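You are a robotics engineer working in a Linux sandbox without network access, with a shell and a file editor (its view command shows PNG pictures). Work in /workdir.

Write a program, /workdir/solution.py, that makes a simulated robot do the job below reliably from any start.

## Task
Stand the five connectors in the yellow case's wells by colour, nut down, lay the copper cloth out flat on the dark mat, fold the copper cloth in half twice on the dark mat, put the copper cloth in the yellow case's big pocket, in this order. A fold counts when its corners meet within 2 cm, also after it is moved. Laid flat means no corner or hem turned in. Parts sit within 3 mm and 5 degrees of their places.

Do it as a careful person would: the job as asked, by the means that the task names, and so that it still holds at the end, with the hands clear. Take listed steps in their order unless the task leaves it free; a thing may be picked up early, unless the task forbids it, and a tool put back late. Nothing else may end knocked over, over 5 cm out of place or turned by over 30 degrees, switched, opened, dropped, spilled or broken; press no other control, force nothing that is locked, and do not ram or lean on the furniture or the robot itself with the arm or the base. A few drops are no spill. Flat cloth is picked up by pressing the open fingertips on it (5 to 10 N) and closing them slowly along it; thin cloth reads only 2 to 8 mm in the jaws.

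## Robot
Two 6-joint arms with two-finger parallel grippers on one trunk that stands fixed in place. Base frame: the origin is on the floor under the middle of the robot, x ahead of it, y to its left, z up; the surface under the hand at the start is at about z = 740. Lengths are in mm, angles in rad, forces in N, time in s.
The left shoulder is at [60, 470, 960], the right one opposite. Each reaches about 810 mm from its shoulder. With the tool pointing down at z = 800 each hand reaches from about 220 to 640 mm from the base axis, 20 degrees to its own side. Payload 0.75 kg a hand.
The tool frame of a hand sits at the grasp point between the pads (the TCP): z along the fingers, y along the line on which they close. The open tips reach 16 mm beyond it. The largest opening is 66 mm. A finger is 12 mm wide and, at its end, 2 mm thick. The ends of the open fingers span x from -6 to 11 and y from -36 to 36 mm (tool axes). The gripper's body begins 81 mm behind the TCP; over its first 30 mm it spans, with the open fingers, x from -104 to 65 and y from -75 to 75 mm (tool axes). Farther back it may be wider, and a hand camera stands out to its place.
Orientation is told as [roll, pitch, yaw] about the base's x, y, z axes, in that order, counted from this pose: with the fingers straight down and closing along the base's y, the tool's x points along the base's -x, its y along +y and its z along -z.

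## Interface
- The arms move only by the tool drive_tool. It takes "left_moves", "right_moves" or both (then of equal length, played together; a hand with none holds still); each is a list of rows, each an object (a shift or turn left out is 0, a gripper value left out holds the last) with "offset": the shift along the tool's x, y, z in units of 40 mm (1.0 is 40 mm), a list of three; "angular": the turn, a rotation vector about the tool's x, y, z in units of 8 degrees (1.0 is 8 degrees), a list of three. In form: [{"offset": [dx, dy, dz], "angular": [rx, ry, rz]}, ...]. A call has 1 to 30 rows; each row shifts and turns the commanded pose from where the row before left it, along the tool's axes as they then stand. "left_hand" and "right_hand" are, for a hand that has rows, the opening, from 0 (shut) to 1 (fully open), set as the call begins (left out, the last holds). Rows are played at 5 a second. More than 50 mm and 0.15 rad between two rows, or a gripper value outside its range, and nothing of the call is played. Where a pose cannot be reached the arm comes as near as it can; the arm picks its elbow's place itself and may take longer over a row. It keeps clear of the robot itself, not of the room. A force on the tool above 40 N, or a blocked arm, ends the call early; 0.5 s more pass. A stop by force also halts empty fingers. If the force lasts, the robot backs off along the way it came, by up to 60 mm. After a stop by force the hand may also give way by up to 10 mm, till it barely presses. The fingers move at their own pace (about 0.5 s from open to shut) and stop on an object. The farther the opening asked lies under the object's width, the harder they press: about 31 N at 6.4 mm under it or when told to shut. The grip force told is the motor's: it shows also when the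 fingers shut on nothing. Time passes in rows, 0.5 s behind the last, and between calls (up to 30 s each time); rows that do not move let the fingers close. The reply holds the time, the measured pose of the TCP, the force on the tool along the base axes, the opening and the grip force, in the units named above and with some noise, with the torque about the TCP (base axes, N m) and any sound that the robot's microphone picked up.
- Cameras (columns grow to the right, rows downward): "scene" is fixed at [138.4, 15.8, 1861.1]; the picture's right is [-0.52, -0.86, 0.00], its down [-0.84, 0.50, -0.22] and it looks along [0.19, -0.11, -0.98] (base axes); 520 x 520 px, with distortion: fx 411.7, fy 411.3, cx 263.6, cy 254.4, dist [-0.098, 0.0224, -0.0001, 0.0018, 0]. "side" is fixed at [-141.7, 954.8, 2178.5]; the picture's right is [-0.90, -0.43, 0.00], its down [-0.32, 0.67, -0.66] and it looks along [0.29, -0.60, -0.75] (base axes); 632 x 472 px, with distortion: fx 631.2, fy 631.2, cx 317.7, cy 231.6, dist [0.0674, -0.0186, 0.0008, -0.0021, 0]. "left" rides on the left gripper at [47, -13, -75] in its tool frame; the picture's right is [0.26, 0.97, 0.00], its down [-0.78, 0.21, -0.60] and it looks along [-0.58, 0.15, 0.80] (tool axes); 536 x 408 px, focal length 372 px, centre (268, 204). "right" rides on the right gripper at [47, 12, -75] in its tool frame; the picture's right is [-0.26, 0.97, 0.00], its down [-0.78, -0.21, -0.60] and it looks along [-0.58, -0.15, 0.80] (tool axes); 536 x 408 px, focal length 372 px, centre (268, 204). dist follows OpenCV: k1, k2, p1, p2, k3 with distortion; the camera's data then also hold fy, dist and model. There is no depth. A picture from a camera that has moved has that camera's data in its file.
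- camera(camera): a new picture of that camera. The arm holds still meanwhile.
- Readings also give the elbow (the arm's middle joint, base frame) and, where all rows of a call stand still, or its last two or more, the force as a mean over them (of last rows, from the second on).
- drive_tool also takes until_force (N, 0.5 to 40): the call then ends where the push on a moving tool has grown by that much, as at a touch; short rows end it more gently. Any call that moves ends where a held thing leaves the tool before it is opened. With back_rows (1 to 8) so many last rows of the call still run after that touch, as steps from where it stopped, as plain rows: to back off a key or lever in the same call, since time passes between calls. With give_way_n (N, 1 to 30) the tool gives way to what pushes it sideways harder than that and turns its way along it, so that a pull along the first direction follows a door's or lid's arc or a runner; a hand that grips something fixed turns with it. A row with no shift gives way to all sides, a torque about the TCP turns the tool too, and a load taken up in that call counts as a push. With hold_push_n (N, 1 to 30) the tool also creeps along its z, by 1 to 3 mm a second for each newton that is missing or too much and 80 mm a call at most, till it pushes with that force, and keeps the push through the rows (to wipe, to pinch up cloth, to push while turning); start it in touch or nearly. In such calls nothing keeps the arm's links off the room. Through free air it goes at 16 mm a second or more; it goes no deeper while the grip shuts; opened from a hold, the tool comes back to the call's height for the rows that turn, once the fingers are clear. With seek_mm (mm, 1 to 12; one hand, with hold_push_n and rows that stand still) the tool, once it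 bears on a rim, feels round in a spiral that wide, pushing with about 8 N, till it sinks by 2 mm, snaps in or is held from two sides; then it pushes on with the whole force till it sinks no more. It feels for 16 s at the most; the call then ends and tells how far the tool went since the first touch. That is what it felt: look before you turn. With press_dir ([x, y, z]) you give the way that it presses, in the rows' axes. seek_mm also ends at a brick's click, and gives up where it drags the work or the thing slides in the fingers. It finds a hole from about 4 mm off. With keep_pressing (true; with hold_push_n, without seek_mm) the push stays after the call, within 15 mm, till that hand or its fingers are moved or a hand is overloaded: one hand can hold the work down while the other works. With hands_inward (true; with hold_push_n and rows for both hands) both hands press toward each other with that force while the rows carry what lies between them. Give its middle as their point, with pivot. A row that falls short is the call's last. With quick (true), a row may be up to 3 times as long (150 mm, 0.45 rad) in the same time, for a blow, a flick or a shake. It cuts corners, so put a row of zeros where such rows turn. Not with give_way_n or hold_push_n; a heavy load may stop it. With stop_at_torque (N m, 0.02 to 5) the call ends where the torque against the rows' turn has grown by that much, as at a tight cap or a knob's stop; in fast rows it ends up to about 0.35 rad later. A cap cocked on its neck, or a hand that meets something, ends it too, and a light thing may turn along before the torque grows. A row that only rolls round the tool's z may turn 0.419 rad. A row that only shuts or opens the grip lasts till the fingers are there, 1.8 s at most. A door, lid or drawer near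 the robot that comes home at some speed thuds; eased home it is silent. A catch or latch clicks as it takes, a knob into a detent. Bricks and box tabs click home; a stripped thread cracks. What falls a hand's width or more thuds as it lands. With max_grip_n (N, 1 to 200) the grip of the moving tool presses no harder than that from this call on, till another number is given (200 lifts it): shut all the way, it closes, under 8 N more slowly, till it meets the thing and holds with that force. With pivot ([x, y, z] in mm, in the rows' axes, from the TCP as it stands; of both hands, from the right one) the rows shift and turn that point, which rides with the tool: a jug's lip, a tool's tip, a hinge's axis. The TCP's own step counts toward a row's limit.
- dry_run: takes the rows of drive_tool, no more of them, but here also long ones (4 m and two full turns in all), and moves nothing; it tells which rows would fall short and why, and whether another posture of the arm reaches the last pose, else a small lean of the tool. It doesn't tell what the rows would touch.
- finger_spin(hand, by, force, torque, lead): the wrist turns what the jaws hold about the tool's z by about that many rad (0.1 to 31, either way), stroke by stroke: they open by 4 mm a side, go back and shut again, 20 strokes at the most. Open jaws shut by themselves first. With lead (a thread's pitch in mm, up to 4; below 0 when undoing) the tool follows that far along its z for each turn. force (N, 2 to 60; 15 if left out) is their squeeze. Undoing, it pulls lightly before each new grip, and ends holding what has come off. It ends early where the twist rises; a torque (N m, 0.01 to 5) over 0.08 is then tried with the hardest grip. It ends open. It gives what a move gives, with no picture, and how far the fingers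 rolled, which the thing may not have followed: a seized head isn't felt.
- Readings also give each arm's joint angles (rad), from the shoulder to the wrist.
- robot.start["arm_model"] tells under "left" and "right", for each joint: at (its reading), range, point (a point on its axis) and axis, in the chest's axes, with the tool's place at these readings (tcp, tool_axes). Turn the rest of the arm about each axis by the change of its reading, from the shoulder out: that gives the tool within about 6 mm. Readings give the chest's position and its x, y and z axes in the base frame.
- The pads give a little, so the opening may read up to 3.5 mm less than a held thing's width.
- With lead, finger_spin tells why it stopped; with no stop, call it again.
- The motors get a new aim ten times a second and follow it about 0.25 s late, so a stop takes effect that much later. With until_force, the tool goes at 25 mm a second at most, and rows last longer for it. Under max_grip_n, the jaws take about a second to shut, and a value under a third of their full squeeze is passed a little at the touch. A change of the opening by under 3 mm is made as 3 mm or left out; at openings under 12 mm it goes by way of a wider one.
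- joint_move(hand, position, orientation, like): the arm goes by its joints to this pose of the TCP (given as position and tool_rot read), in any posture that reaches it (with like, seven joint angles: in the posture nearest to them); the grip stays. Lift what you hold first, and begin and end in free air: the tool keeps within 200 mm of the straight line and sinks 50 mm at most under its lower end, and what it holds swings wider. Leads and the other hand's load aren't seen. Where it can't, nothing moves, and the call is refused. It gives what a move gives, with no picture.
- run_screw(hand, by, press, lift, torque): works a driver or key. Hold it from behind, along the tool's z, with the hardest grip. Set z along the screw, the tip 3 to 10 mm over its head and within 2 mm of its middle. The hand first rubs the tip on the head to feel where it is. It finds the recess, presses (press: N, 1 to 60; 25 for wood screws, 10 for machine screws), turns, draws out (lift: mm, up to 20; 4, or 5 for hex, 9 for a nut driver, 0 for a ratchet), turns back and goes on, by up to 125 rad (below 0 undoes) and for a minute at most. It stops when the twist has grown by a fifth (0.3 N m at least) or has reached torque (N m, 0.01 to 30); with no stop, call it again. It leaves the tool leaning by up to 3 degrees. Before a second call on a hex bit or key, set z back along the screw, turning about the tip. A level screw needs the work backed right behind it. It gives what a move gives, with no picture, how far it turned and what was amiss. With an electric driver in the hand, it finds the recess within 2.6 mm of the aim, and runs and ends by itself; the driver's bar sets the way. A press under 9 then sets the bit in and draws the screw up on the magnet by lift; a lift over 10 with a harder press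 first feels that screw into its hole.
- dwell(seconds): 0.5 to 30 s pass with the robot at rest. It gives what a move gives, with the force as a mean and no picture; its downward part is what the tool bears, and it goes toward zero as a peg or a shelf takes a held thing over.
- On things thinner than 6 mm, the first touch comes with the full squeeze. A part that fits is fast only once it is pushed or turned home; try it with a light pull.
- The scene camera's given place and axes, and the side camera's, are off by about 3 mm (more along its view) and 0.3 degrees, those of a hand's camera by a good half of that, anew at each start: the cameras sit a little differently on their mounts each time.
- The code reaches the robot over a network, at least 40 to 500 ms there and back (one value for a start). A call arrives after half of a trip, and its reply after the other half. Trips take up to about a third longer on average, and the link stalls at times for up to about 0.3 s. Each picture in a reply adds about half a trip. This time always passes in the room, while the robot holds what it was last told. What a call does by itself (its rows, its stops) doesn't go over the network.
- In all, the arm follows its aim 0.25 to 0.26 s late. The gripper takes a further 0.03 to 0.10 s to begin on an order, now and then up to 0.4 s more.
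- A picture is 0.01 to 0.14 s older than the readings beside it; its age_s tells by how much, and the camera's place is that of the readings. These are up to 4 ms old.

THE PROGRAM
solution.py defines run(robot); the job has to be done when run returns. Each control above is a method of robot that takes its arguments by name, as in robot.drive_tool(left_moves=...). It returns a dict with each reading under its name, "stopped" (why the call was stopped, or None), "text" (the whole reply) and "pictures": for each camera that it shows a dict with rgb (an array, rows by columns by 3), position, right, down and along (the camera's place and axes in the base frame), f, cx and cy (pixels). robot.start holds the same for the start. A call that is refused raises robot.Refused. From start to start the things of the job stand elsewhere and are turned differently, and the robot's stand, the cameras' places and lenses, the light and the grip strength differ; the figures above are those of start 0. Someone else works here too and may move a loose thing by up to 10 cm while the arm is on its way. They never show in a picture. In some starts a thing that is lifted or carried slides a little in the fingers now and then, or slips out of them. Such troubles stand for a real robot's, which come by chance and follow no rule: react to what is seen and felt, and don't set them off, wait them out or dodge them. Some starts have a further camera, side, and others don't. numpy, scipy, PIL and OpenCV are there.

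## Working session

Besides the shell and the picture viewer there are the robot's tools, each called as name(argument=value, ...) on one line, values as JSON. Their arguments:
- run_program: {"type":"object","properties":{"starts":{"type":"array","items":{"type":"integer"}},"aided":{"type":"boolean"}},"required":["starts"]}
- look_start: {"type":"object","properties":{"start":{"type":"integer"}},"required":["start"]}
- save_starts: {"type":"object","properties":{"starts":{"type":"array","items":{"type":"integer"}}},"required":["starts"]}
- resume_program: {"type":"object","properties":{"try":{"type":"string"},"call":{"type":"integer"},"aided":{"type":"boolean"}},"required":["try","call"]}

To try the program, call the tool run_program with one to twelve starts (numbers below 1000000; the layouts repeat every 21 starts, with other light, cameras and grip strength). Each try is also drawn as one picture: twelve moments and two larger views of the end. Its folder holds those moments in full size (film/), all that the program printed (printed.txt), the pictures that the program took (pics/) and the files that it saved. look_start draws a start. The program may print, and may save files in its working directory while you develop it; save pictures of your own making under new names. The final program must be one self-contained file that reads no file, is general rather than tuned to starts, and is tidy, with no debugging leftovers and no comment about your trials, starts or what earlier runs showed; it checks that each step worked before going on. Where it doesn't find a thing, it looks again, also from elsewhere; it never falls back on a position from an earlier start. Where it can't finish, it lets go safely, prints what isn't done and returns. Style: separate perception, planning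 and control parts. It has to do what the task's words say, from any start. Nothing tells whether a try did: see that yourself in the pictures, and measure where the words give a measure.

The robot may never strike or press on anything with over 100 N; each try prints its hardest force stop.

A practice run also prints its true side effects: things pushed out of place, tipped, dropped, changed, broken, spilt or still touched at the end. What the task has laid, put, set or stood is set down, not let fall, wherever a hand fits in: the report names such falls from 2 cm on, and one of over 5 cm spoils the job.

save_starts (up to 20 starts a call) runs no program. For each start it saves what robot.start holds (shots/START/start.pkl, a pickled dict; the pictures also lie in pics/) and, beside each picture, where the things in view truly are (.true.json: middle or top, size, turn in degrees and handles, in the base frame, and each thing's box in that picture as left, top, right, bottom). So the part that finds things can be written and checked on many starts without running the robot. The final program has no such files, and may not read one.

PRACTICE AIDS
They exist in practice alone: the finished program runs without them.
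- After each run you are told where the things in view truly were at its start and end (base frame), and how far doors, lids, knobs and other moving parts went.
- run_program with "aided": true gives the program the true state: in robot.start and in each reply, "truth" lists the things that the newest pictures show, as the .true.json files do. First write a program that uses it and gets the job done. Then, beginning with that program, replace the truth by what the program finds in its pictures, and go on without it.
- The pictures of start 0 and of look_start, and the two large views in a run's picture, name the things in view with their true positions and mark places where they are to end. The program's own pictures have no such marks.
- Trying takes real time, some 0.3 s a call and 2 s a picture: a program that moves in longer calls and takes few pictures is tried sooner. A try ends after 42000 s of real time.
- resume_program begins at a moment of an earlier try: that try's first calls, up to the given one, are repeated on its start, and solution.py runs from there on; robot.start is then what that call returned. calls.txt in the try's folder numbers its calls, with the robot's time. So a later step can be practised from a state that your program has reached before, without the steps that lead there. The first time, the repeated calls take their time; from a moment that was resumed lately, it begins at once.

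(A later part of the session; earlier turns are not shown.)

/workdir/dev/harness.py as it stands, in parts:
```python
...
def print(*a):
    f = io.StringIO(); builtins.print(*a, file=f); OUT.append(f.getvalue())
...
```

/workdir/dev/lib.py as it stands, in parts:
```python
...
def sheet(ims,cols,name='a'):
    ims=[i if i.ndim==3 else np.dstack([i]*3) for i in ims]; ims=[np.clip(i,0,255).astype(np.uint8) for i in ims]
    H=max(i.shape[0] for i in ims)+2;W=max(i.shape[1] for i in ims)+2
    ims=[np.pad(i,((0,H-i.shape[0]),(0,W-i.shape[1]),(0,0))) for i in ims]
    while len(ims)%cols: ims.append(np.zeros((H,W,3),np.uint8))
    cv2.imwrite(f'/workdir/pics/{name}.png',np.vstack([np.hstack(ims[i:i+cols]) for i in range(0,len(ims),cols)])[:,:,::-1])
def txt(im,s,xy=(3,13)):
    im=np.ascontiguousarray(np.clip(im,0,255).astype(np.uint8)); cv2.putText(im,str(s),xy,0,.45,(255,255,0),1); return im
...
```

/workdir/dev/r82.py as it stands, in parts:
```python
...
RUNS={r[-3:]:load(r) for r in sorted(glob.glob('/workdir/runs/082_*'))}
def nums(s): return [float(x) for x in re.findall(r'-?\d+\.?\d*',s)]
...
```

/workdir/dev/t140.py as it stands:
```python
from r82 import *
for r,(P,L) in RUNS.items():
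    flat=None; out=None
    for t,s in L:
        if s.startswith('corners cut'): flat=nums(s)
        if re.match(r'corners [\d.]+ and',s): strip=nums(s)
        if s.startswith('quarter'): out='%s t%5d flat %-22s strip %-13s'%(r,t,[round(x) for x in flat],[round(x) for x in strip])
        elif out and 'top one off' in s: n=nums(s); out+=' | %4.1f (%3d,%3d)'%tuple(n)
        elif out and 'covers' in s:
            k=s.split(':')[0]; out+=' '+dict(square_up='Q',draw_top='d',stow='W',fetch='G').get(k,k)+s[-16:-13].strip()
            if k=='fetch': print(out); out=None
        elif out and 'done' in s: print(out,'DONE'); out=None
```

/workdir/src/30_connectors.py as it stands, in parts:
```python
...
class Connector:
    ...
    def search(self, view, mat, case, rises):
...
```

run_program(starts=[264,265,266,267,268,269,270,271], aided=true)

```text
start 264: the program ran to its end; ended at 763 s after 491 calls; force stops 0; side effects: none; picture: runs/087_start264/film.png
truly, at the start (base frame, mm): red attenuator middle [469.0, -588.0, 768.0], turned -82.0 degrees; orange attenuator middle [304.0, -462.0, 768.0], turned -126.0 degrees; blue attenuator middle [280.0, -304.0, 768.0], turned -98.0 degrees; white finned load middle [301.0, -533.0, 769.0], turned 56.0 degrees; green stub aerial middle [291.0, -406.0, 780.0], turned -31.0 degrees; copper cloth middle [393.0, 267.0, 758.0], its own corners [[489.0, 307.0, 744.0], [394.0, 281.0, 741.0], [291.0, 200.0, 741.0], [454.0, 246.0, 741.0]], 21% lying open; dark mat top [480.0, -30.0, 742.0], turned -90.0 degrees; yellow case's big pocket top [515.0, -375.0, 744.0], turned -90.0 degrees; yellow case middle [485.0, -375.0, 757.0], turned -90.0 degrees
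truly, at the end (base frame, mm): red attenuator middle [469.0, -588.0, 768.0], turned -82.0 degrees; orange attenuator middle [304.0, -462.0, 768.0], turned -126.0 degrees; blue attenuator middle [280.0, -304.0, 768.0], turned -98.0 degrees; white finned load middle [301.0, -533.0, 769.0], turned 56.0 degrees; green stub aerial middle [291.0, -406.0, 780.0], turned -31.0 degrees; copper cloth middle [442.0, -21.0, 744.0], its own corners [[600.0, -186.0, 743.0], [294.0, -165.0, 751.0], [282.0, 144.0, 748.0], [600.0, 137.0, 743.0]], 98% lying open; dark mat top [480.0, -30.0, 742.0], turned -90.0 degrees; yellow case's big pocket top [515.0, -375.0, 744.0], turned -90.0 degrees
21 O D 31 S 44 L 98 M u1 98 At L 98 M u1 98 At L 100 M u1 u1 u1 98 At L 97 M u1 96 At L 98 M u1 u2 98 At L 99 M u1 u1 98 TIME t763

start 265: the program ran to its end; ended at 774 s after 438 calls; force stops 0; side effects: none; picture: runs/087_start265/film.png
truly, at the start (base frame, mm): red attenuator middle [382.0, -639.0, 768.0], turned 45.0 degrees; orange attenuator middle [238.0, -474.0, 768.0], turned -114.0 degrees; blue attenuator middle [256.0, -267.0, 768.0], turned -92.0 degrees; white finned load middle [406.0, -537.0, 769.0], turned 21.0 degrees; green stub aerial middle [242.0, -375.0, 780.0], turned -101.0 degrees; copper cloth middle [429.0, 324.0, 758.0], its own corners [[467.0, 413.0, 741.0], [422.0, 339.0, 741.0], [369.0, 225.0, 741.0], [512.0, 363.0, 742.0]], 22% lying open; dark mat top [430.0, -30.0, 742.0], turned -90.0 degrees; yellow case's big pocket top [465.0, -375.0, 744.0], turned -90.0 degrees; yellow case middle [435.0, -375.0, 757.0], turned -90.0 degrees
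truly, at the end (base frame, mm): red attenuator middle [382.0, -639.0, 768.0], turned 45.0 degrees; orange attenuator middle [238.0, -474.0, 768.0], turned -114.0 degrees; blue attenuator middle [256.0, -267.0, 768.0], turned -92.0 degrees; white finned load middle [406.0, -537.0, 769.0], turned 21.0 degrees; green stub aerial middle [242.0, -375.0, 780.0], turned -101.0 degrees; copper cloth middle [439.0, -8.0, 744.0], its own corners [[606.0, -165.0, 743.0], [294.0, -155.0, 753.0], [283.0, 134.0, 763.0], [584.0, 151.0, 743.0]], 96% lying open; dark mat top [430.0, -30.0, 742.0], turned -90.0 degrees; yellow case's big pocket top [465.0, -375.0, 744.0], turned -90.0 degrees
22 O D 42 S 36 L 92 A L 95 A L 100 M u1 u1 u2 u2 98 At L 98 M u1 u1 u1 u1 95 At L 100 M u2 98 At L 96 TIME t773

start 266: the program ran to its end; ended at 807 s after 498 calls; force stops 0; side effects: none; picture: runs/087_start266/film.png
truly, at the start (base frame, mm): red attenuator middle [244.0, -377.0, 768.0], turned -74.0 degrees; orange attenuator middle [248.0, -592.0, 768.0], turned -97.0 degrees; blue attenuator middle [243.0, -326.0, 768.0], turned -105.0 degrees; white finned load middle [352.0, -581.0, 769.0], turned -120.0 degrees; green stub aerial middle [245.0, -510.0, 780.0], turned 135.0 degrees; copper cloth middle [427.0, 292.0, 763.0], its own corners [[503.0, 345.0, 752.0], [426.0, 291.0, 741.0], [346.0, 194.0, 741.0], [490.0, 332.0, 756.0]], 19% lying open; dark mat top [430.0, -80.0, 742.0], turned -90.0 degrees; yellow case's big pocket top [465.0, -425.0, 744.0], turned -90.0 degrees; yellow case middle [435.0, -425.0, 757.0], turned -90.0 degrees
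truly, at the end (base frame, mm): red attenuator middle [244.0, -377.0, 768.0], turned -74.0 degrees; orange attenuator middle [248.0, -592.0, 768.0], turned -97.0 degrees; blue attenuator middle [243.0, -326.0, 768.0], turned -105.0 degrees; white finned load middle [352.0, -581.0, 769.0], turned -120.0 degrees; green stub aerial middle [245.0, -510.0, 780.0], turned 135.0 degrees; copper cloth middle [432.0, -59.0, 744.0], its own corners [[595.0, -221.0, 746.0], [288.0, -206.0, 753.0], [274.0, 101.0, 747.0], [586.0, 97.0, 743.0]], 97% lying open; dark mat top [430.0, -80.0, 742.0], turned -90.0 degrees; yellow case's big pocket top [465.0, -425.0, 744.0], turned -90.0 degrees; yellow case middle [435.0, -425.0, 757.0], turned -90.0 degrees
19 O D 40 S 45 L 97 M u1 u1 97 At L 99 M u1 u1 98 At L 99 M u2 u1 98 At L 100 M u1 100 At L 98 M u1 98 At L 99 M u2 u2 97 TIME t806

start 267: the program ran to its end; ended at 769 s after 479 calls; force stops 0; side effects: shield cloth is still touched; picture: runs/087_start267/film.png
truly, at the start (base frame, mm): red attenuator middle [328.0, -551.0, 768.0], turned 79.0 degrees; orange attenuator middle [241.0, -596.0, 768.0], turned 32.0 degrees; blue attenuator middle [259.0, -270.0, 768.0], turned 103.0 degrees; white finned load middle [235.0, -507.0, 769.0], turned -177.0 degrees; green stub aerial middle [228.0, -436.0, 780.0], turned -93.0 degrees; copper cloth middle [465.0, 301.0, 760.0], its own corners [[541.0, 359.0, 752.0], [465.0, 313.0, 741.0], [378.0, 219.0, 741.0], [533.0, 324.0, 741.0]], 19% lying open; dark mat top [430.0, -30.0, 742.0], turned -90.0 degrees; yellow case's big pocket top [465.0, -375.0, 744.0], turned -90.0 degrees; yellow case middle [435.0, -375.0, 757.0], turned -90.0 degrees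; leaflet middle [748.0, -94.0, 873.0], turned -90.0 degrees
truly, at the end (base frame, mm): red attenuator middle [328.0, -551.0, 768.0], turned 79.0 degrees; orange attenuator middle [241.0, -596.0, 768.0], turned 32.0 degrees; blue attenuator middle [259.0, -270.0, 768.0], turned 103.0 degrees; white finned load middle [235.0, -507.0, 769.0], turned -177.0 degrees; green stub aerial middle [228.0, -436.0, 780.0], turned -93.0 degrees; copper cloth middle [433.0, -8.0, 744.0], its own corners [[283.0, -167.0, 758.0], [277.0, 139.0, 754.0], [572.0, 139.0, 743.0], [563.0, -126.0, 743.0]], 95% lying open; dark mat top [430.0, -30.0, 742.0], turned -90.0 degrees; yellow case's big pocket top [465.0, -375.0, 744.0], turned -90.0 degrees; leaflet middle [748.0, -94.0, 873.0], turned -90.0 degrees; yellow case middle [435.0, -375.0, 757.0], turned -90.0 degrees; carton of tripod heads middle [850.0, 464.0, 787.0], turned -89.0 degrees
19 O D 39 S 45 L 88 A L 97 M u1 u1 99 At L 96 M u2 u2 96 At L 97 M u1 u1 u1 97 At L 97 M u1 u1 u2 u2 99 At TIME t768

start 268: the program ran to its end; ended at 766 s after 439 calls; force stops 0; side effects: none; picture: runs/087_start268/film.png
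truly, at the start (base frame, mm): red attenuator middle [294.0, -475.0, 768.0], turned -116.0 degrees; orange attenuator middle [305.0, -538.0, 768.0], turned 105.0 degrees; blue attenuator middle [309.0, -394.0, 768.0], turned 92.0 degrees; white finned load middle [421.0, -603.0, 769.0], turned -90.0 degrees; green stub aerial middle [362.0, -641.0, 780.0], turned 141.0 degrees; copper cloth middle [434.0, 265.0, 760.0], its own corners [[520.0, 312.0, 750.0], [436.0, 271.0, 741.0], [339.0, 178.0, 741.0], [493.0, 280.0, 748.0]], 19% lying open; dark mat top [480.0, -80.0, 742.0], turned -90.0 degrees; yellow case's big pocket top [515.0, -425.0, 744.0], turned -90.0 degrees; yellow case middle [485.0, -425.0, 757.0], turned -90.0 degrees
truly, at the end (base frame, mm): red attenuator middle [294.0, -475.0, 768.0], turned -116.0 degrees; orange attenuator middle [305.0, -538.0, 768.0], turned 105.0 degrees; blue attenuator middle [309.0, -394.0, 768.0], turned 92.0 degrees; white finned load middle [421.0, -603.0, 769.0], turned -90.0 degrees; green stub aerial middle [362.0, -641.0, 780.0], turned 141.0 degrees; copper cloth middle [438.0, -65.0, 744.0], its own corners [[610.0, 89.0, 743.0], [587.0, -236.0, 755.0], [271.0, -212.0, 753.0], [301.0, 82.0, 753.0]], 99% lying open; dark mat top [480.0, -80.0, 742.0], turned -90.0 degrees; yellow case's big pocket top [515.0, -425.0, 744.0], turned -90.0 degrees
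19 O D 30 D 31 S 33 ! 33 O D 53 D 51 S 47 L 88 A L 99 A L 99 M u1 u1 u1 u1 99 At L 96 A L 91 A L 99 TIME t766

start 269: the program ran to its end; ended at 776 s after 527 calls; force stops 0; side effects: shield cloth is still touched; picture: runs/087_start269/film.png
truly, at the start (base frame, mm): red attenuator middle [238.0, -486.0, 768.0], turned 147.0 degrees; orange attenuator middle [244.0, -547.0, 768.0], turned 110.0 degrees; blue attenuator middle [258.0, -327.0, 768.0], turned -118.0 degrees; white finned load middle [318.0, -577.0, 769.0], turned -95.0 degrees; green stub aerial middle [233.0, -383.0, 780.0], turned -77.0 degrees; copper cloth middle [446.0, 259.0, 759.0], its own corners [[481.0, 358.0, 755.0], [448.0, 268.0, 741.0], [406.0, 142.0, 741.0], [494.0, 313.0, 741.0]], 19% lying open; dark mat top [430.0, -80.0, 742.0], turned -90.0 degrees; yellow case's big pocket top [465.0, -425.0, 744.0], turned -90.0 degrees; yellow case middle [435.0, -425.0, 757.0], turned -90.0 degrees
truly, at the end (base frame, mm): red attenuator middle [238.0, -486.0, 768.0], turned 147.0 degrees; orange attenuator middle [244.0, -547.0, 768.0], turned 110.0 degrees; blue attenuator middle [258.0, -327.0, 768.0], turned -118.0 degrees; white finned load middle [318.0, -577.0, 769.0], turned -95.0 degrees; green stub aerial middle [233.0, -383.0, 780.0], turned -77.0 degrees; copper cloth middle [435.0, -55.0, 744.0], its own corners [[277.0, -221.0, 743.0], [572.0, -191.0, 744.0], [574.0, 87.0, 743.0], [284.0, 87.0, 752.0]], 96% lying open; dark mat top [430.0, -80.0, 742.0], turned -90.0 degrees; yellow case's big pocket top [465.0, -425.0, 744.0], turned -90.0 degrees; leaflet middle [789.0, -127.0, 873.0], turned -92.0 degrees; yellow case middle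 [435.0, -425.0, 757.0], turned -90.0 degrees; carton of tripod heads middle [850.0, 414.0, 787.0], turned -89.0 degrees
19 O D 42 S 44 L 96 M 96 At L 95 A L 96 A L 100 M u2 u2 98 At L 99 M u1 u1 u1 u1 99 At L 100 M u2 u2 96 At L 99 M u1 u1 99 At TIME t775

start 270: the program ran to its end; ended at 789 s after 426 calls; force stops 0; side effects: none; picture: runs/087_start270/film.png
truly, at the start (base frame, mm): red attenuator middle [328.0, -505.0, 768.0], turned 9.0 degrees; orange attenuator middle [275.0, -492.0, 768.0], turned 2.0 degrees; blue attenuator middle [241.0, -216.0, 768.0], turned -95.0 degrees; white finned load middle [422.0, -517.0, 769.0], turned 180.0 degrees; green stub aerial middle [250.0, -301.0, 780.0], turned 69.0 degrees; copper cloth middle [376.0, 340.0, 760.0], its own corners [[441.0, 421.0, 741.0], [361.0, 351.0, 741.0], [284.0, 285.0, 741.0], [455.0, 352.0, 741.0]], 21% lying open; dark mat top [430.0, 20.0, 742.0], turned -90.0 degrees; yellow case's big pocket top [465.0, -325.0, 744.0], turned -90.0 degrees; yellow case middle [435.0, -325.0, 757.0], turned -90.0 degrees
truly, at the end (base frame, mm): red attenuator middle [328.0, -505.0, 768.0], turned 9.0 degrees; orange attenuator middle [275.0, -492.0, 768.0], turned 2.0 degrees; blue attenuator middle [241.0, -216.0, 768.0], turned -95.0 degrees; white finned load middle [422.0, -517.0, 769.0], turned 180.0 degrees; green stub aerial middle [250.0, -301.0, 780.0], turned 69.0 degrees; copper cloth middle [432.0, 26.0, 744.0], its own corners [[589.0, -142.0, 746.0], [284.0, -116.0, 750.0], [274.0, 194.0, 743.0], [593.0, 173.0, 744.0]], 97% lying open; dark mat top [430.0, 20.0, 742.0], turned -90.0 degrees; yellow case's big pocket top [465.0, -325.0,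 744.0], turned -90.0 degrees
21 O D 43 S 38 L 99 A L 99 M u1 u1 99 At L 100 M u1 100 At L 100 M u1 u1 96 At L 98 M u1 98 At L 97 TIME t788

start 271: the program ran to its end; ended at 769 s after 389 calls; force stops 0; side effects: none; picture: runs/087_start271/film.png
truly, at the start (base frame, mm): red attenuator middle [233.0, -478.0, 768.0], turned 39.0 degrees; orange attenuator middle [247.0, -398.0, 768.0], turned -79.0 degrees; blue attenuator middle [223.0, -313.0, 768.0], turned -94.0 degrees; white finned load middle [383.0, -555.0, 769.0], turned 66.0 degrees; green stub aerial middle [242.0, -560.0, 780.0], turned 35.0 degrees; copper cloth middle [353.0, 261.0, 761.0], its own corners [[437.0, 315.0, 753.0], [353.0, 275.0, 741.0], [264.0, 173.0, 743.0], [426.0, 274.0, 741.0]], 18% lying open; dark mat top [430.0, -30.0, 742.0], turned -90.0 degrees; yellow case's big pocket top [465.0, -375.0, 744.0], turned -90.0 degrees; yellow case middle [435.0, -375.0, 757.0], turned -90.0 degrees
truly, at the end (base frame, mm): red attenuator middle [233.0, -478.0, 768.0], turned 39.0 degrees; orange attenuator middle [247.0, -398.0, 768.0], turned -79.0 degrees; blue attenuator middle [223.0, -313.0, 768.0], turned -94.0 degrees; white finned load middle [383.0, -555.0, 769.0], turned 66.0 degrees; green stub aerial middle [242.0, -560.0, 780.0], turned 35.0 degrees; copper cloth middle [427.0, -14.0, 744.0], its own corners [[264.0, 147.0, 748.0], [578.0, 145.0, 743.0], [593.0, -172.0, 743.0], [281.0, -161.0, 752.0]], 98% lying open; dark mat top [430.0, -30.0, 742.0], turned -90.0 degrees; yellow case's big pocket top [465.0, -375.0, 744.0], turned -90.0 degrees
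18 O D 42 D 55 S 54 L 99 M u1 u2 u1 99 At L 98 M u1 98 At L 98 M u1 98 At L 98 M u1 98 TIME t768
```

```bash
cd /workdir/dev; cat > t147.py <<'E'
import glob,re,json,numpy as np,sys
P=r'(BEFORE|AFTER) (\w) (\w+) at \S+ blunt (\S+) (\S+) rise (\S+) seen (\S+) c(\d) short (-?\d+) aside (-?\d+) z (-?\d+)'
R=[];B=[]
for f in sorted(sum((glob.glob('/workdir/runs/%s_*/log.txt'%r) for r in sys.argv[1:]),[])):
    last={}; u={}
    for l in open(f):
        m=re.search(P,l)
        if m:
            d=dict(run=f[14:26],call=l.split()[0],h=m[2],side=m[3],b0=float(m[4]),b1=float(m[5]),rise=float(m[6]),seen=float(m[7]),c=int(m[8]),short=int(m[9]),aside=int(m[10]),z=int(m[11]),again=m[1]=='AFTER')
            B.append(d)
            if m[1]=='AFTER': R.append((last[m[2]],u[m[2]],d))
            last[m[2]]=d
        m=re.search(r'UNBEND (\w) (\w) (\S+) gap (\S+) (\S+)',l)
        if m: u[m[1]]=dict(var=m[2],H=m[3],gap=float(m[4]),miss=m[5],over='')
        m=re.search(r'over (\w) (\S+) tilt (\S+)',l)
        if m: u[m[1]]['over']='g%s t%s'%(m[2],m[3])
def s(d): return 'b%4.1f/%4.1f r%4.1f | s%3d a%3d z%2d'%(d['b0'],d['b1'],d['rise'],d['short'],d['aside'],d['z'])
if __name__=='__main__':
    for a,u,b in sorted(R,key=lambda r:(r[0]['side'],r[0]['z']>5,r[0]['b1']>7,r[1]['var'])):
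        print(a['run'][-3:],a['call'],a['side'][0]+a['h'],'c%d'%(a['c']%2),'+' if a['again'] else ' ',s(a),' ',u['var'],'%3s'%u['H'],'gap%4.1f'%u['gap'],'%-11s'%u['over'],'->',s(b),'OK' if b['z']<=5 and b['b1']<=5 else '')
E
python3 t147.py 087
```

```text
265 [179] fr c1   b13.4/12.6 r 0.0 | s 20 a  4 z 0   B   1 gap 1.9 g1.1 t0.82  -> b 9.4/10.0 r12.4 | s 18 a  5 z 0 
265 [287] fl c1   b12.4/12.1 r 0.0 | s 20 a -5 z 0   B   1 gap 0.0             -> b12.7/14.0 r 4.4 | s 21 a -5 z 0 
265 [300] fl c1 + b12.7/14.0 r 4.4 | s 21 a -5 z 0   B 2.5 gap 1.9 g1.9 t0.82  -> b11.6/11.2 r 6.3 | s 19 a  0 z 0 
266 [265] fr c1   b11.4/ 7.6 r 2.0 | s 15 a  3 z 0   B   1 gap 2.0 g1.8 t0.79  -> b12.8/13.2 r11.1 | s 20 a  4 z 0 
267 [387] fr c1   b16.4/13.6 r 0.0 | s 32 a  3 z 0   B 2.5 gap 2.0 g2.0 t0.81  -> b23.4/20.3 r 8.4 | s 34 a  0 z 0 
267 [403] fr c1 + b23.4/20.3 r 8.4 | s 34 a  0 z 0   B 2.5 gap 1.8 g1.8 t0.80  -> b27.3/23.3 r 2.7 | s 39 a -7 z 0 
268 [290] fl c1   b13.3/13.1 r 0.0 | s 27 a  0 z 0   B 2.5 gap 0.0             -> b14.4/13.8 r 1.9 | s 27 a  0 z 0 
268 [303] fl c1 + b14.4/13.8 r 1.9 | s 27 a  0 z 0   B 2.5 gap 0.0             -> b14.1/13.1 r 2.3 | s 25 a  0 z 0 
265 [195] fr c1 + b 9.4/10.0 r12.4 | s 18 a  5 z 0   D   1 gap 1.9 g1.9 t0.68  -> b12.4/14.0 r10.7 | s 17 a  2 z 0 
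269 [298] fr c1   b12.7/12.2 r 6.6 | s 19 a  6 z 0   D   1 gap 1.9 g1.6 t0.69  -> b 7.4/ 7.8 r 6.8 | s 19 a  0 z 0 
269 [314] fr c1 + b 7.4/ 7.8 r 6.8 | s 19 a  0 z 0   D 2.5 gap 1.9 g1.9 t0.68  -> b10.4/10.8 r 3.6 | s 17 a  3 z 0 
267 [296] fl c1   b 3.5/ 5.9 r10.4 | s 13 a  4 z13   A   1 gap 1.8 g1.8 t0.59  -> b 5.7/ 1.9 r 0.0 | s 10 a  6 z 0 OK
264 [379] fr c1   b 4.8/ 6.1 r 6.8 | s 15 a -4 z 8   B 2.5 gap 1.3 g1.3 t0.81  -> b14.7/ 6.5 r 0.0 | s 21 a -6 z 0 
266 [265] fl c0   b 3.1/ 5.8 r 7.0 | s  9 a  0 z10   B   1 gap 1.5 g1.5 t0.82  -> b 1.7/ 2.3 r 6.1 | s  8 a -3 z 9 
267 [219] fl c0   b 1.4/ 2.3 r 7.8 | s 12 a  1 z10   B   1 gap 1.5 g1.5 t0.79  -> b 2.3/ 2.7 r 9.6 | s 12 a  0 z13 
270 [298] fr c0   b 2.8/ 4.8 r 7.9 | s 10 a  9 z10   B 2.5 gap 1.8 g1.8 t0.81  -> b 1.1/ 1.5 r 9.5 | s 10 a  4 z11 
271 [161] fr c1   b 0.4/ 1.6 r 8.4 | s  7 a -3 z 9   B   1 gap 1.4 g1.2 t0.80  -> b 1.2/ 0.5 r 1.8 | s  8 a -4 z 1 OK
264 [230] fr c1   b 7.1/ 7.3 r 6.9 | s 17 a -2 z 7   A   1 gap 1.3 g1.3 t0.54  -> b 9.3/ 3.8 r 0.0 | s 26 a -5 z 0 OK
267 [219] fr c1   b 5.2/ 9.2 r10.4 | s 18 a -5 z12   B   1 gap 1.5 g1.2 t0.82  -> b 0.7/ 0.8 r 1.3 | s 14 a -1 z 0 OK
270 [146] fl c1   b13.7/17.0 r 9.7 | s 18 a  0 z20   B   1 gap 1.8 g1.8 t0.79  -> b 0.9/ 1.2 r 4.2 | s  3 a  4 z 4 OK
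267 [167] nr c1 + b 7.4/ 6.1 r 4.8 | s 15 a -7 z 0   E   1 gap 1.8 g1.8 t0.44  -> b12.0/10.1 r 5.1 | s 20 a -3 z 0 
267 [334] nr c1 + b 9.9/ 6.8 r 2.0 | s 25 a  3 z 2   F   1 gap 1.0 g1.0 t0.40  -> b14.8/10.9 r 0.3 | s 29 a  6 z 1 
265 [233] nr c0 + b 1.3/ 3.5 r11.3 | s  8 a  8 z13   A   1 gap 1.5 g1.5 t0.39  -> b 1.5/ 2.3 r 8.9 | s  3 a  9 z10 
268 [321] nl c0   b 5.0/ 6.7 r 7.4 | s  6 a  4 z 8   A   1 gap 1.2 g1.2 t0.56  -> b 1.5/ 5.0 r13.7 | s  7 a  0 z13 
269 [403] nl c0   b 1.5/ 5.6 r13.6 | s  8 a -2 z13   A   1 gap 1.9 g1.6 t0.49  -> b 3.8/ 7.9 r15.2 | s  7 a -2 z16 
264 [477] nr c1 + b 0.5/-0.0 r 6.1 | s 16 a -1 z 8   E 2.5 gap 0.0             -> b 0.6/ 0.2 r 6.3 | s 16 a -1 z 8 
265 [389] nr c0   b 3.1/ 5.1 r11.9 | s 10 a  2 z12   E   1 gap 1.5 g1.5 t0.44  -> b 1.3/ 3.9 r13.4 | s  9 a  6 z14 
266 [465] nl c0   b 4.0/ 6.9 r11.3 | s  6 a  2 z13   E   1 gap 1.8 g1.8 t0.55  -> b 0.6/ 1.7 r11.0 | s  4 a -2 z 9 
267 [424] nr c0   b 3.2/ 5.7 r10.9 | s  8 a  0 z12   E 2.5 gap 1.5 g1.5 t0.44  -> b 1.6/ 3.2 r11.7 | s  5 a  1 z12 
268 [337] nl c0 + b 1.5/ 5.0 r13.7 | s  7 a  0 z13   E   1 gap 0.6             -> b 3.0/ 5.5 r12.4 | s  3 a  2 z14 
271 [200] nl c1 + b 1.4/ 1.7 r 7.6 | s  4 a -1 z 9   E 2.5 gap 1.3 g1.1 t0.49  -> b 2.2/ 2.0 r 3.7 | s  6 a -2 z 3 OK
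264 [401] nr c0   b 3.8/ 7.0 r10.6 | s  3 a -4 z13   F   1 gap 1.7 g1.7 t0.44  -> b 1.8/ 4.8 r11.9 | s  1 a  1 z14 
266 [482] nl c0 + b 0.6/ 1.7 r11.0 | s  4 a -2 z 9   F 2.5 gap 0.0             -> b 0.9/ 0.6 r 4.8 | s  3 a -3 z 4 OK
267 [441] nr c0 + b 1.6/ 3.2 r11.7 | s  5 a  1 z12   F 2.5 gap 1.5 g1.5 t0.39  -> b 3.7/ 7.1 r13.8 | s  8 a  4 z16 
271 [183] nl c1   b 0.3/ 1.2 r 8.4 | s  2 a  1 z 8   F   1 gap 1.3 g1.3 t0.44  -> b 1.4/ 1.7 r 7.6 | s  4 a -1 z 9 
271 [183] nr c0   b 1.1/ 1.2 r 7.1 | s  1 a -1 z 8   F   1 gap 0.0             -> b 1.0/ 0.9 r 4.8 | s  0 a -1 z 5 OK
264 [180] nr c1   b20.1/21.7 r 3.0 | s 18 a-10 z12   A 2.5 gap 0.0             -> b13.2/17.1 r 7.3 | s 14 a-11 z10 
264 [268] nl c1 + b11.5/12.8 r 5.8 | s 18 a  0 z17   A 2.5 gap 1.7 g1.3 t0.43  -> b 4.1/ 4.6 r 5.8 | s 12 a -6 z 7 
264 [461] nr c1   b20.5/20.9 r 1.5 | s 29 a -6 z17   A 2.5 gap 1.7 g1.7 t0.45  -> b 0.5/-0.0 r 6.1 | s 16 a -1 z 8 
265 [216] nl c1   b10.0/10.1 r 0.2 | s 20 a -3 z 8   A   1 gap 0.0             -> b10.0/ 9.9 r 0.0 | s 21 a -1 z 9 
265 [216] nr c0   b 4.4/ 8.2 r11.8 | s 12 a  4 z14   A   1 gap 1.5 g1.5 t0.39  -> b 1.3/ 3.5 r11.3 | s  8 a  8 z13 
265 [233] nl c1 + b10.0/ 9.9 r 0.0 | s 21 a -1 z 9   A   1 gap 0.0             -> b10.1/10.1 r 0.1 | s 23 a  4 z 9 
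265 [334] nr c1 + b11.4/11.3 r 1.1 | s 20 a  3 z12   A 2.5 gap 0.8             -> b10.2/12.0 r 7.2 | s 21 a  3 z11 
266 [124] nl c1   b 5.9/ 9.7 r11.0 | s  8 a  2 z12   A 2.5 gap 0.8             -> b 7.4/10.7 r10.6 | s  8 a  2 z12 
267 [242] nl c1   b 9.9/10.9 r 3.3 | s 18 a -6 z11   A 2.5 gap 1.2 g1.2 t0.44  -> b 2.4/ 0.7 r 0.0 | s 12 a -6 z 0 OK
267 [242] nr c0   b 6.3/ 8.0 r 8.5 | s  4 a-18 z10   A 2.5 gap 0.0             -> b 5.4/ 6.8 r 7.5 | s  1 a-18 z 8 
269 [225] nl c0   b 6.2/ 8.0 r11.4 | s  9 a  2 z15   A   1 gap 1.4 g1.4 t0.55  -> b 3.3/ 8.2 r14.5 | s  6 a -5 z15 
269 [225] nr c1   b11.0/11.5 r 0.1 | s 20 a -6 z10   A   1 gap 0.5             -> b11.9/12.6 r 2.2 | s 22 a -6 z11 
269 [403] nr c1   b11.1/12.0 r 2.1 | s 18 a -3 z10   A   1 gap 0.8             -> b11.1/12.2 r 1.1 | s 22 a -5 z10 
269 [420] nl c0 + b 3.8/ 7.9 r15.2 | s  7 a -2 z16   A   1 gap 1.6 g1.6 t0.55  -> b 1.1/ 3.2 r11.5 | s -5 a -6 z10 
269 [420] nr c1 + b11.1/12.2 r 1.1 | s 22 a -5 z10   A   1 gap 0.8             -> b10.2/11.8 r 2.2 | s 25 a -9 z 9 
269 [482] nl c1   b 9.6/10.1 r 3.9 | s 15 a -1 z 9   A 2.5 gap 0.3             -> b10.0/10.2 r 3.2 | s 16 a  1 z 9 
269 [495] nl c1 + b10.0/10.2 r 3.2 | s 16 a  1 z 9   A   1 gap 0.5             -> b12.3/12.6 r 3.5 | s 19 a  1 z 9 
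270 [320] nr c1   b16.0/20.6 r10.3 | s 29 a 11 z 9   A 2.5 gap 1.8 g1.8 t0.49  -> b 1.7/ 0.5 r 0.0 | s 27 a 14 z 0 OK
271 [261] nr c1   b11.2/11.1 r 1.7 | s 17 a -5 z 9   A   1 gap 0.7             -> b12.1/12.0 r 2.3 | s 19 a -5 z 9 
264 [121] nl c1   b10.8/13.7 r 5.9 | s 26 a  6 z12   E   1 gap 1.7 g1.7 t0.49  -> b 3.0/ 6.6 r10.8 | s  5 a  6 z12 
264 [252] nl c1   b12.9/15.2 r 4.5 | s 28 a  2 z13   E 2.5 gap 1.7 g1.7 t0.49  -> b11.5/12.8 r 5.8 | s 18 a  0 z17 
264 [326] nr c1   b17.7/17.7 r 1.8 | s 20 a-11 z10   E   1 gap 1.3 g1.0 t0.49  -> b 3.8/ 1.1 r 0.0 | s 17 a -8 z 0 OK
265 [389] nl c1   b11.0/11.7 r 1.6 | s 19 a  0 z 8   E   1 gap 0.8             -> b12.3/12.6 r 1.6 | s 22 a  1 z 9 
266 [465] nr c1   b10.1/10.9 r 1.4 | s 15 a -1 z10   E   1 gap 0.8             -> b10.9/11.9 r 2.5 | s 20 a -1 z10 
267 [318] nr c1   b19.4/23.2 r10.5 | s 23 a -3 z10   E 2.5 gap 1.2 g1.2 t0.49  -> b 9.9/ 6.8 r 2.0 | s 25 a  3 z 2 
267 [424] nl c1   b10.5/11.1 r 3.7 | s 16 a  3 z11   E 2.5 gap 0.0             -> b 8.3/ 9.7 r 4.7 | s 11 a  6 z12 
269 [335] nl c1   b10.0/11.4 r 4.1 | s 15 a -2 z11   E 2.5 gap 0.5             -> b11.0/11.7 r 4.1 | s 15 a -2 z11 
270 [168] nr c1   b13.9/19.1 r10.7 | s 22 a  0 z11   E   1 gap 1.4 g1.4 t0.54  -> b 0.9/ 0.3 r 0.2 | s 12 a  0 z 0 OK
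271 [374] nr c1   b10.5/11.6 r 2.9 | s 16 a -4 z10   E   1 gap 0.8             -> b11.3/12.2 r 2.3 | s 16 a -5 z 9 
264 [401] nl c1   b10.1/ 9.4 r 2.4 | s 20 a  4 z13   F   1 gap 1.7 g1.3 t0.45  -> b 0.6/ 1.9 r 5.6 | s  9 a  4 z 8 
265 [321] nr c1   b11.5/11.2 r 3.8 | s 20 a  3 z12   F   1 gap 0.0             -> b11.4/11.3 r 1.1 | s 20 a  3 z12 
266 [137] nl c1 + b 7.4/10.7 r10.6 | s  8 a  2 z12   F 2.5 gap 1.0 g0.8 t0.50  -> b 2.3/ 1.9 r 4.3 | s 10 a -3 z 3 OK
266 [197] nr c1   b20.8/21.5 r 4.1 | s 32 a -6 z14   F   1 gap 1.8 g1.8 t0.34  -> b 9.6/12.9 r 9.6 | s 19 a  1 z16 
266 [213] nr c1 + b 9.6/12.9 r 9.6 | s 19 a  1 z16   F   1 gap 1.5 g1.5 t0.35  -> b 8.4/12.2 r13.3 | s 18 a -1 z15 
266 [288] nl c1   b11.8/12.8 r 4.7 | s 23 a -7 z11   F 2.5 gap 1.5 g1.5 t0.50  -> b 6.4/ 6.8 r12.7 | s 19 a -3 z15 
266 [348] nr c1   b10.0/10.7 r 2.3 | s 19 a  0 z11   F 2.5 gap 0.0             -> b 9.6/10.3 r 1.4 | s 19 a  0 z11 
266 [404] nl c1   b11.2/11.1 r 3.0 | s 18 a  2 z12   F   1 gap 1.2 g1.2 t0.51  -> b 1.9/ 3.5 r 6.9 | s  8 a  2 z 5 OK
266 [482] nr c1 + b10.9/11.9 r 2.5 | s 20 a -1 z10   F 2.5 gap 0.0             -> b11.0/12.0 r 3.4 | s 20 a -1 z10 
267 [151] nr c1   b 7.1/ 9.6 r 6.9 | s 15 a-10 z 8   F   1 gap 1.8 g1.8 t0.39  -> b 7.4/ 6.1 r 4.8 | s 15 a -7 z 0 
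267 [441] nl c1 + b 8.3/ 9.7 r 4.7 | s 11 a  6 z12   F 2.5 gap 0.5             -> b 8.8/10.5 r 4.6 | s 13 a  7 z11 
269 [242] nl c0 + b 3.3/ 8.2 r14.5 | s  6 a -5 z15   F 2.5 gap 1.9 g1.6 t0.49  -> b 4.8/ 8.3 r15.2 | s  5 a -6 z15 
269 [242] nr c1 + b11.9/12.6 r 2.2 | s 22 a -6 z11   F 2.5 gap 0.8             -> b12.3/12.3 r 0.6 | s 23 a -9 z10 
269 [348] nl c1 + b11.0/11.7 r 4.1 | s 15 a -2 z11   F 2.5 gap 0.5             -> b11.0/11.6 r 3.5 | s 15 a -2 z 9 
270 [244] nl c1   b17.7/22.4 r10.6 | s 21 a -3 z11   F   1 gap 1.4 g1.4 t0.34  -> b 2.9/ 0.7 r 0.2 | s 17 a -2 z 0 OK
270 [379] nl c1   b20.3/24.9 r11.7 | s 24 a -2 z10   F 2.5 gap 1.8 g1.8 t0.39  -> b 7.9/ 3.8 r 0.0 | s 24 a -2 z 0 OK
271 [318] nl c1   b 9.8/10.8 r 2.1 | s 11 a  1 z 8   F   1 gap 0.0             -> b10.1/10.5 r 1.9 | s 12 a  1 z 9 
```

```bash
cd /workdir/dev; cat r82.py; ls ../runs/082_start253; tail -22 ../runs/082_start253/printed.txt; tail -12 ../runs/082_start259/printed.txt; python3 t140.py | tail -50
```

```text
from lib import *
import re
def load(r):
    calls=[l.split() for l in open(r+'/calls.txt')]
    cams=[(int(c[0]),float(c[1])) for c in calls if c[3]=='camera']
    fs=[f for f in sorted(glob.glob(r+'/pics/*.png'),key=lambda f:int(os.path.basename(f).split('_')[0])) if not os.path.basename(f).startswith('000')]
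    assert len(fs)==len(cams),(len(fs),len(cams))
    P=[(t,n,f) for (n,t),f in zip(cams,fs)]
    L=[(int(m[1]),m[2]) for m in (re.match(r'\s*(\d+) s: (.*)',l) for l in open(r+'/printed.txt')) if m]
    return P,L
def before(P,t,k): return [p for p in P if p[0]<=t+.6][-k:]
RUNS={r[-3:]:load(r) for r in sorted(glob.glob('/workdir/runs/082_*'))}
def nums(s): return [float(x) for x in re.findall(r'-?\d+\.?\d*',s)]
def last(P,t,cam):
    return [p for p in P if p[0]<=t+1.6 and cam in p[2][-12:]][-1]
calls.txt
film
film.png
pics
printed.txt
solution.py
 5269 s: smooth: the cloth covers 102% of its size
 5334 s: corners cut off by 11.9, 0.0, 0.9, 2.5 mm
 5334 s: turn_over: the cloth covers 103% of its size
 5403 s: corners cut off by 2.9, 2.7, 0.3, 12.9 mm
 5403 s: smooth: the cloth covers 102% of its size
 5446 s: corners cut off by 3.6, 3.3, 0.5, 10.5 mm
 5446 s: lay_by_near_edge: the cloth covers 104% of its size
 5511 s: corners cut off by 2.3, 1.9, 0.5, 11.0 mm
 5511 s: smooth: the cloth covers 102% of its size
 5554 s: corners cut off by 2.5, 3.0, 0.5, 10.2 mm
 5554 s: turn_over: the cloth covers 104% of its size
 5622 s: corners cut off by 7.1, 0.5, 5.6, 0.4 mm
 5622 s: smooth: the cloth covers 102% of its size
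 5665 s: corners cut off by 7.2, 0.5, 0.5, 0.5 mm
 5665 s: halve: the cloth covers 103% of its size
 5713 s: corners 4.5 and 13.5 mm apart
 5713 s: quarter: the cloth covers 53% of its size
 5794 s: square_up: the cloth covers 27% of its size
 5834 s: corners 8.1 mm apart, the top one off by [-1. -7.]
 5834 s: stow: the cloth covers 27% of its size
 5881 s: corners 6.7 mm apart, the top one off by [-3. -5.]
 5885 s: done
 8104 s: lay_again: the cloth covers 94% of its size
 8178 s: corners cut off by 2.2, 2.8, 2.1, 2.0 mm
 8178 s: halve: the cloth covers 101% of its size
 8230 s: corners 3.7 and 7.2 mm apart
 8230 s: quarter: the cloth covers 52% of its size
 8321 s: square_up: the cloth covers 26% of its size
 8367 s: corners 17.1 mm apart, the top one off by [16. -4.]
 8367 s: draw_top: the cloth covers 26% of its size
 8396 s: corners 10.4 mm apart, the top one off by [10. -2.]
 8396 s: stow: the cloth covers 26% of its size
 8448 s: corners 6.6 mm apart, the top one off by [ 5. -3.]
 8452 s: done
252 t 2002 flat [0, 5, 0, 6]           strip [13, 9]       Q26 | 40.2 ( 37,-14) G26
252 t 4113 flat [5, 1, 2, 4]           strip [8, 11]       Q27 | 36.6 ( 29, -2) d27 | 23.6 ( 19,  2) G27
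252 t 4632 flat [2, 0, 5, 1]           strip [4, 2]        Q27 | 27.8 ( 27, -5) d27 | 22.5 ( 21,  1) G27
252 t 5646 flat [2, 0, 1, 1]           strip [15, 9]       Q25 | 21.6 (  6,-20) d26 | 10.3 ( -1, -6) W26 |  6.9 (  4, -5) DONE
253 t  496 flat [2, 5, 0, 1]           strip [8, 5]        Q27 | 24.9 ( 17,-16) d27 | 23.9 ( 14,-19) G28
253 t 1322 flat [5, 0, 1, 1]           strip [4, 5]        Q26 | 14.5 (  5, -9) d27 | 17.9 ( -5, -6) G27
253 t 2363 flat [4, 4, 4, 8]           strip [14, 14]      Q26 G40
253 t 4942 flat [4, 0, 1, 3]           strip [3, 10]       Q26 | 31.6 ( -6,-23) d27 | 26.6 ( -9,-21) G27
253 t 5713 flat [7, 0, 0, 0]           strip [4, 14]       Q27 |  8.1 ( -1, -7) W27 |  6.7 ( -3, -5) DONE
254 t 2131 flat [7, 0, 6, 0]           strip [3, 9]        Q27 | 48.6 (  5,-39) G28
254 t 7679 flat [2, 5, 4, 5]           strip [11, 10]      Q27 | 28.0 ( 26,  6) d27 | 19.5 ( -6, -3) G27
255 t 1669 flat [8, 1, 0, 6]           strip [8, 4]        Q27 | 25.6 ( 11,-22) d27 | 12.9 (  1,-13) G27
255 t 2213 flat [1, 2, 1, 1]           strip [8, 4]        Q26 | 20.8 ( 12,-16) d26 | 18.7 (  8,-17) G27
255 t 2629 flat [1, 1, 0, 4]           strip [6, 4]        G27
255 t 3339 flat [2, 0, 0, 0]           strip [8, 3]        Q27 | 12.5 (  8, -5) d27 | 12.2 (  1, -9) W27 |  9.9 (  2, -9) DONE
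256 t 3766 flat [1, 1, 2, 2]           strip [13, 7]       G28
256 t 4247 flat [7, 3, 1, 2]           strip [9, 12]       Q26 | 16.0 ( 14, -4) d27 | 12.4 ( 11, -6) W27 |  8.6 (  2, -8) DONE
257 t 1420 flat [4, 1, 1, 1]           strip [8, 12]       Q27 | 10.9 (  7, -7) W27 | 14.0 ( -3, -9) G24
257 t 2573 flat [2, 0, 3, 1]           strip [4, 4]        Q25 | 19.7 ( 15,-13) d26 |  6.1 (  2, -3) W26 |  9.0 (  0, -8) DONE
258 t 1657 flat [1, 0, 0, 5]           strip [12, 3]       Q27 | 33.1 (  9,-31) d27 | 31.5 (  1,-26) G27
258 t 2074 flat [3, 1, 1, 2]           strip [12, 9]       Q27 | 22.8 ( 18,-13) d27 | 17.9 ( 14,-11) G27
258 t 3192 flat [1, 0, 6, 2]           strip [3, 7]        G27
258 t 3531 flat [9, 4, 1, 4]           strip [4, 8]        Q27 | 11.3 (  5,-10) W27 |  9.5 (  2, -9) DONE
259 t  838 flat [0, 3, 2, 6]           strip [8, 5]        Q26 | 24.9 ( 22, -5) d27 | 15.6 (  5,-14) G27
259 t 2128 flat [4, 1, 3, 0]           strip [8, 12]       Q26 | 25.6 (  6,-21) d25 | 29.3 ( -7,-19) G27
259 t 6488 flat [0, 1, 2, 5]           strip [6, 7]        Q26 | 31.5 ( 25,-15) d26 | 28.3 ( 22,-18) G28
259 t 8230 flat [2, 3, 2, 2]           strip [4, 7]        Q26 | 17.1 ( 16, -4) d26 | 10.4 ( 10, -2) W26 |  6.6 (  5, -3) DONE
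260 t 1766 flat [0, 0, 0, 1]           strip [15, 6]       Q27 | 23.8 ( 22, -9) d26 | 13.2 (  4,-12) G27
260 t 4463 flat [9, 2, 5, 5]           strip [4, 8]        Q27 | 20.8 ( 16, -8) d27 |  9.7 (  1, -9) G27
260 t 9546 flat [0, 5, 0, 2]           strip [3, 3]        Q27 | 40.0 ( 10,-30) G28
260 t10016 flat [6, 1, 2, 3]           strip [8, 16]       Q27 | 46.6 ( 45, 10) W27 | 47.0 ( 45, 13) DONE
261 t  773 flat [3, 0, 0, 2]           strip [7, 4]        Q27 | 24.7 (  1,-24) d26 | 17.3 (  2,-14) G27
261 t 1210 flat [2, 1, 0, 0]           strip [6, 4]        Q28 | 25.5 ( -5,-16) d28 | 23.5 ( -7,-10) G28
261 t 1866 flat [0, 1, 1, 3]           strip [11, 5]       Q28 | 23.1 (  7,-11) d28 | 26.7 (  9, -4) G28
261 t 2379 flat [2, 1, 4, 2]           strip [3, 6]        Q27 | 13.4 (  2,-10) G27
261 t 6306 flat [0, 0, 3, 2]           strip [4, 2]        Q26 | 18.9 (  2,-17) d26 | 17.9 ( -1,-15) G27
261 t 6974 flat [2, 4, 2, 4]           strip [6, 4]        Q26 | 24.6 ( 24,  1) d27 |  6.9 (  5,  0) W27 |  9.7 (  8, -5) DONE
262 t 2862 flat [1, 4, 0, 5]           strip [7, 4]        Q28 | 25.9 ( 18, -9) d28 | 24.4 (  8, -5) G27
262 t 3808 flat [5, 2, 2, 3]           strip [4, 10]       Q26 | 29.3 ( 25,  2) d27 | 15.7 ( 15, -1) G27
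262 t 5124 flat [1, 2, 0, 4]           strip [15, 7]       Q26 | 28.5 (  7,-27) d26 | 17.7 (  1,-17) G27
262 t 6278 flat [1, 0, 0, 4]           strip [7, 3]        Q28 | 31.1 ( 21, -4) d27 | 14.7 (  3, -5) G27
262 t 7318 flat [1, 0, 0, 2]           strip [4, 7]        Q26 | 13.2 (  1,-13) d27 | 10.6 ( -2, -9) W27 | 11.6 ( -4,-10) DONE
263 t  810 flat [1, 4, 0, 2]           strip [3, 4]        Q27 | 30.1 ( 28,  7) d27 |  8.9 (  7,  4) W27 W25 | 10.3 (  1,-10) DONE
```

```bash
cd /workdir/dev; cat > t148.py <<'E'
from r82 import *
ims=[]
for r,(P,L) in RUNS.items():
    for i,(t,s) in enumerate(L):
        if s.startswith('halve'):
            flat=[round(x) for x in nums(L[i-1][1])]; nxt=L[i+1:i+3]
            sp=nums(nxt[0][1]) if nxt[0][1].startswith('corners') else None
            st=(nxt[1] if sp else nxt[0])[1]
            if not st.startswith('quarter'):
                print(r,t,flat,sp,st[:40])
                if sp and len(ims)<48:
                    k=int(np.argmax(sp)); f=last(P,nxt[0][0],('left','right')[k])[2]
                    ims.append(txt(cv2.resize(cv2.imread(f)[40:300,120:420,::-1]*1.3,None,fx=.85,fy=.85),'%s %d %s %.0f f%s'%(r,t,'LR'[k],sp[k],[flat[3],flat[2]] if k==0 else flat[:2])))
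sheet(ims[:36],6)
E
python3 t148.py
```

```text
252 763 [7, 0, 4, 4] [34.8, 17.2] fetch: the cloth covers 53% of its size
252 1377 [1, 1, 0, 4] [19.0, 21.0] fetch: the cloth covers 53% of its size
252 1683 [5, 0, 3, 4] [7.9, 15.6] fetch: the cloth covers 53% of its size
253 873 [3, 0, 2, 7] None fetch: the cloth covers 55% of its size
253 1649 [2, 5, 1, 4] [18.6, 4.4] fetch: the cloth covers 53% of its size
253 2937 [2, 4, 0, 8] [15.1, 2.6] fetch: the cloth covers 53% of its size
253 3534 [1, 1, 3, 1] [4.9, 24.6] fetch: the cloth covers 53% of its size
253 3846 [1, 0, 5, 2] [2.6, 15.7] fetch: the cloth covers 51% of its size
253 4506 [6, 3, 1, 6] [19.5, 7.0] fetch: the cloth covers 53% of its size
254 754 [2, 1, 2, 2] [1.8, 30.0] fetch: the cloth covers 53% of its size
254 2592 [9, 0, 6, 4] [21.5, 28.3] fetch: the cloth covers 52% of its size
254 3011 [6, 0, 4, 0] [2.9, 16.5] fetch: the cloth covers 53% of its size
254 5577 [3, 2, 5, 2] [24.7, 20.9] fetch: the cloth covers 52% of its size
254 8148 [4, 1, 0, 6] [18.4, 6.7] fetch: the cloth covers 52% of its size
254 8602 [6, 4, 1, 6] [39.8, 10.8] fetch: the cloth covers 52% of its size
254 9149 [2, 4, 2, 8] [13.8, 28.5] fetch: the cloth covers 51% of its size
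255 1299 [0, 5, 2, 8] [20.2, 23.5] fetch: the cloth covers 52% of its size
256 630 [5, 4, 4, 8] [27.7, 2.6] fetch: the cloth covers 54% of its size
256 1072 [6, 2, 4, 9] [24.4, 49.0] fetch: the cloth covers 53% of its size
256 1696 [3, 4, 1, 1] [2.3, 15.0] fetch: the cloth covers 53% of its size
256 2187 [8, 2, 2, 2] [3.9, 17.5] fetch: the cloth covers 53% of its size
256 2577 [7, 4, 2, 2] [3.6, 16.0] fetch: the cloth covers 53% of its size
256 2986 [8, 0, 3, 0] [6.3, 24.9] fetch: the cloth covers 54% of its size
257 1011 [2, 0, 1, 2] [14.2, 20.4] fetch: the cloth covers 52% of its size
258 2514 [2, 6, 0, 4] [3.5, 18.0] fetch: the cloth covers 53% of its size
258 2817 [6, 2, 0, 1] [10.3, 27.4] fetch: the cloth covers 53% of its size
259 4914 [1, 0, 0, 9] [13.2, 15.2] fetch: the cloth covers 52% of its size
259 5565 [1, 2, 6, 3] [18.1, 6.3] fetch: the cloth covers 52% of its size
259 6038 [0, 3, 2, 6] [21.2, 3.7] fetch: the cloth covers 51% of its size
259 7828 [2, 2, 3, 8] [26.2, 5.9] fetch: the cloth covers 52% of its size
260 702 [3, 2, 4, 4] [16.0, 5.8] fetch: the cloth covers 53% of its size
260 1386 [8, 1, 3, 4] [12.0, 40.1] fetch: the cloth covers 52% of its size
260 2269 [4, 5, 2, 3] [5.9, 32.9] fetch: the cloth covers 53% of its size
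260 2947 [8, 0, 0, 1] [8.0, 21.4] fetch: the cloth covers 53% of its size
260 4138 [8, 4, 4, 1] [22.6, 22.7] fetch: the cloth covers 53% of its size
260 5557 [7, 0, 4, 4] [24.8, 8.4] fetch: the cloth covers 53% of its size
260 8530 [0, 2, 1, 8] [31.0, 5.4] fetch: the cloth covers 52% of its size
260 8825 [8, 1, 4, 3] [22.0, 18.0] fetch: the cloth covers 53% of its size
261 5060 [1, 4, 0, 8] [43.9, 2.9] fetch: the cloth covers 53% of its size
261 5893 [1, 0, 6, 1] [23.5, 3.7] fetch: the cloth covers 53% of its size
262 1382 [8, 0, 0, 3] [13.8, 15.9] fetch: the cloth covers 53% of its size
262 1665 [8, 4, 5, 2] [22.5, 16.4] fetch: the cloth covers 52% of its size
262 3480 [6, 0, 1, 0] [2.8, 15.8] fetch: the cloth covers 53% of its size
262 4570 [6, 0, 0, 4] None fetch: the cloth covers 55% of its size
262 5596 [5, 1, 4, 2] [18.1, 9.6] fetch: the cloth covers 53% of its size
262 6890 [2, 1, 0, 2] [24.3, 5.5] fetch: the cloth covers 53% of its size
```

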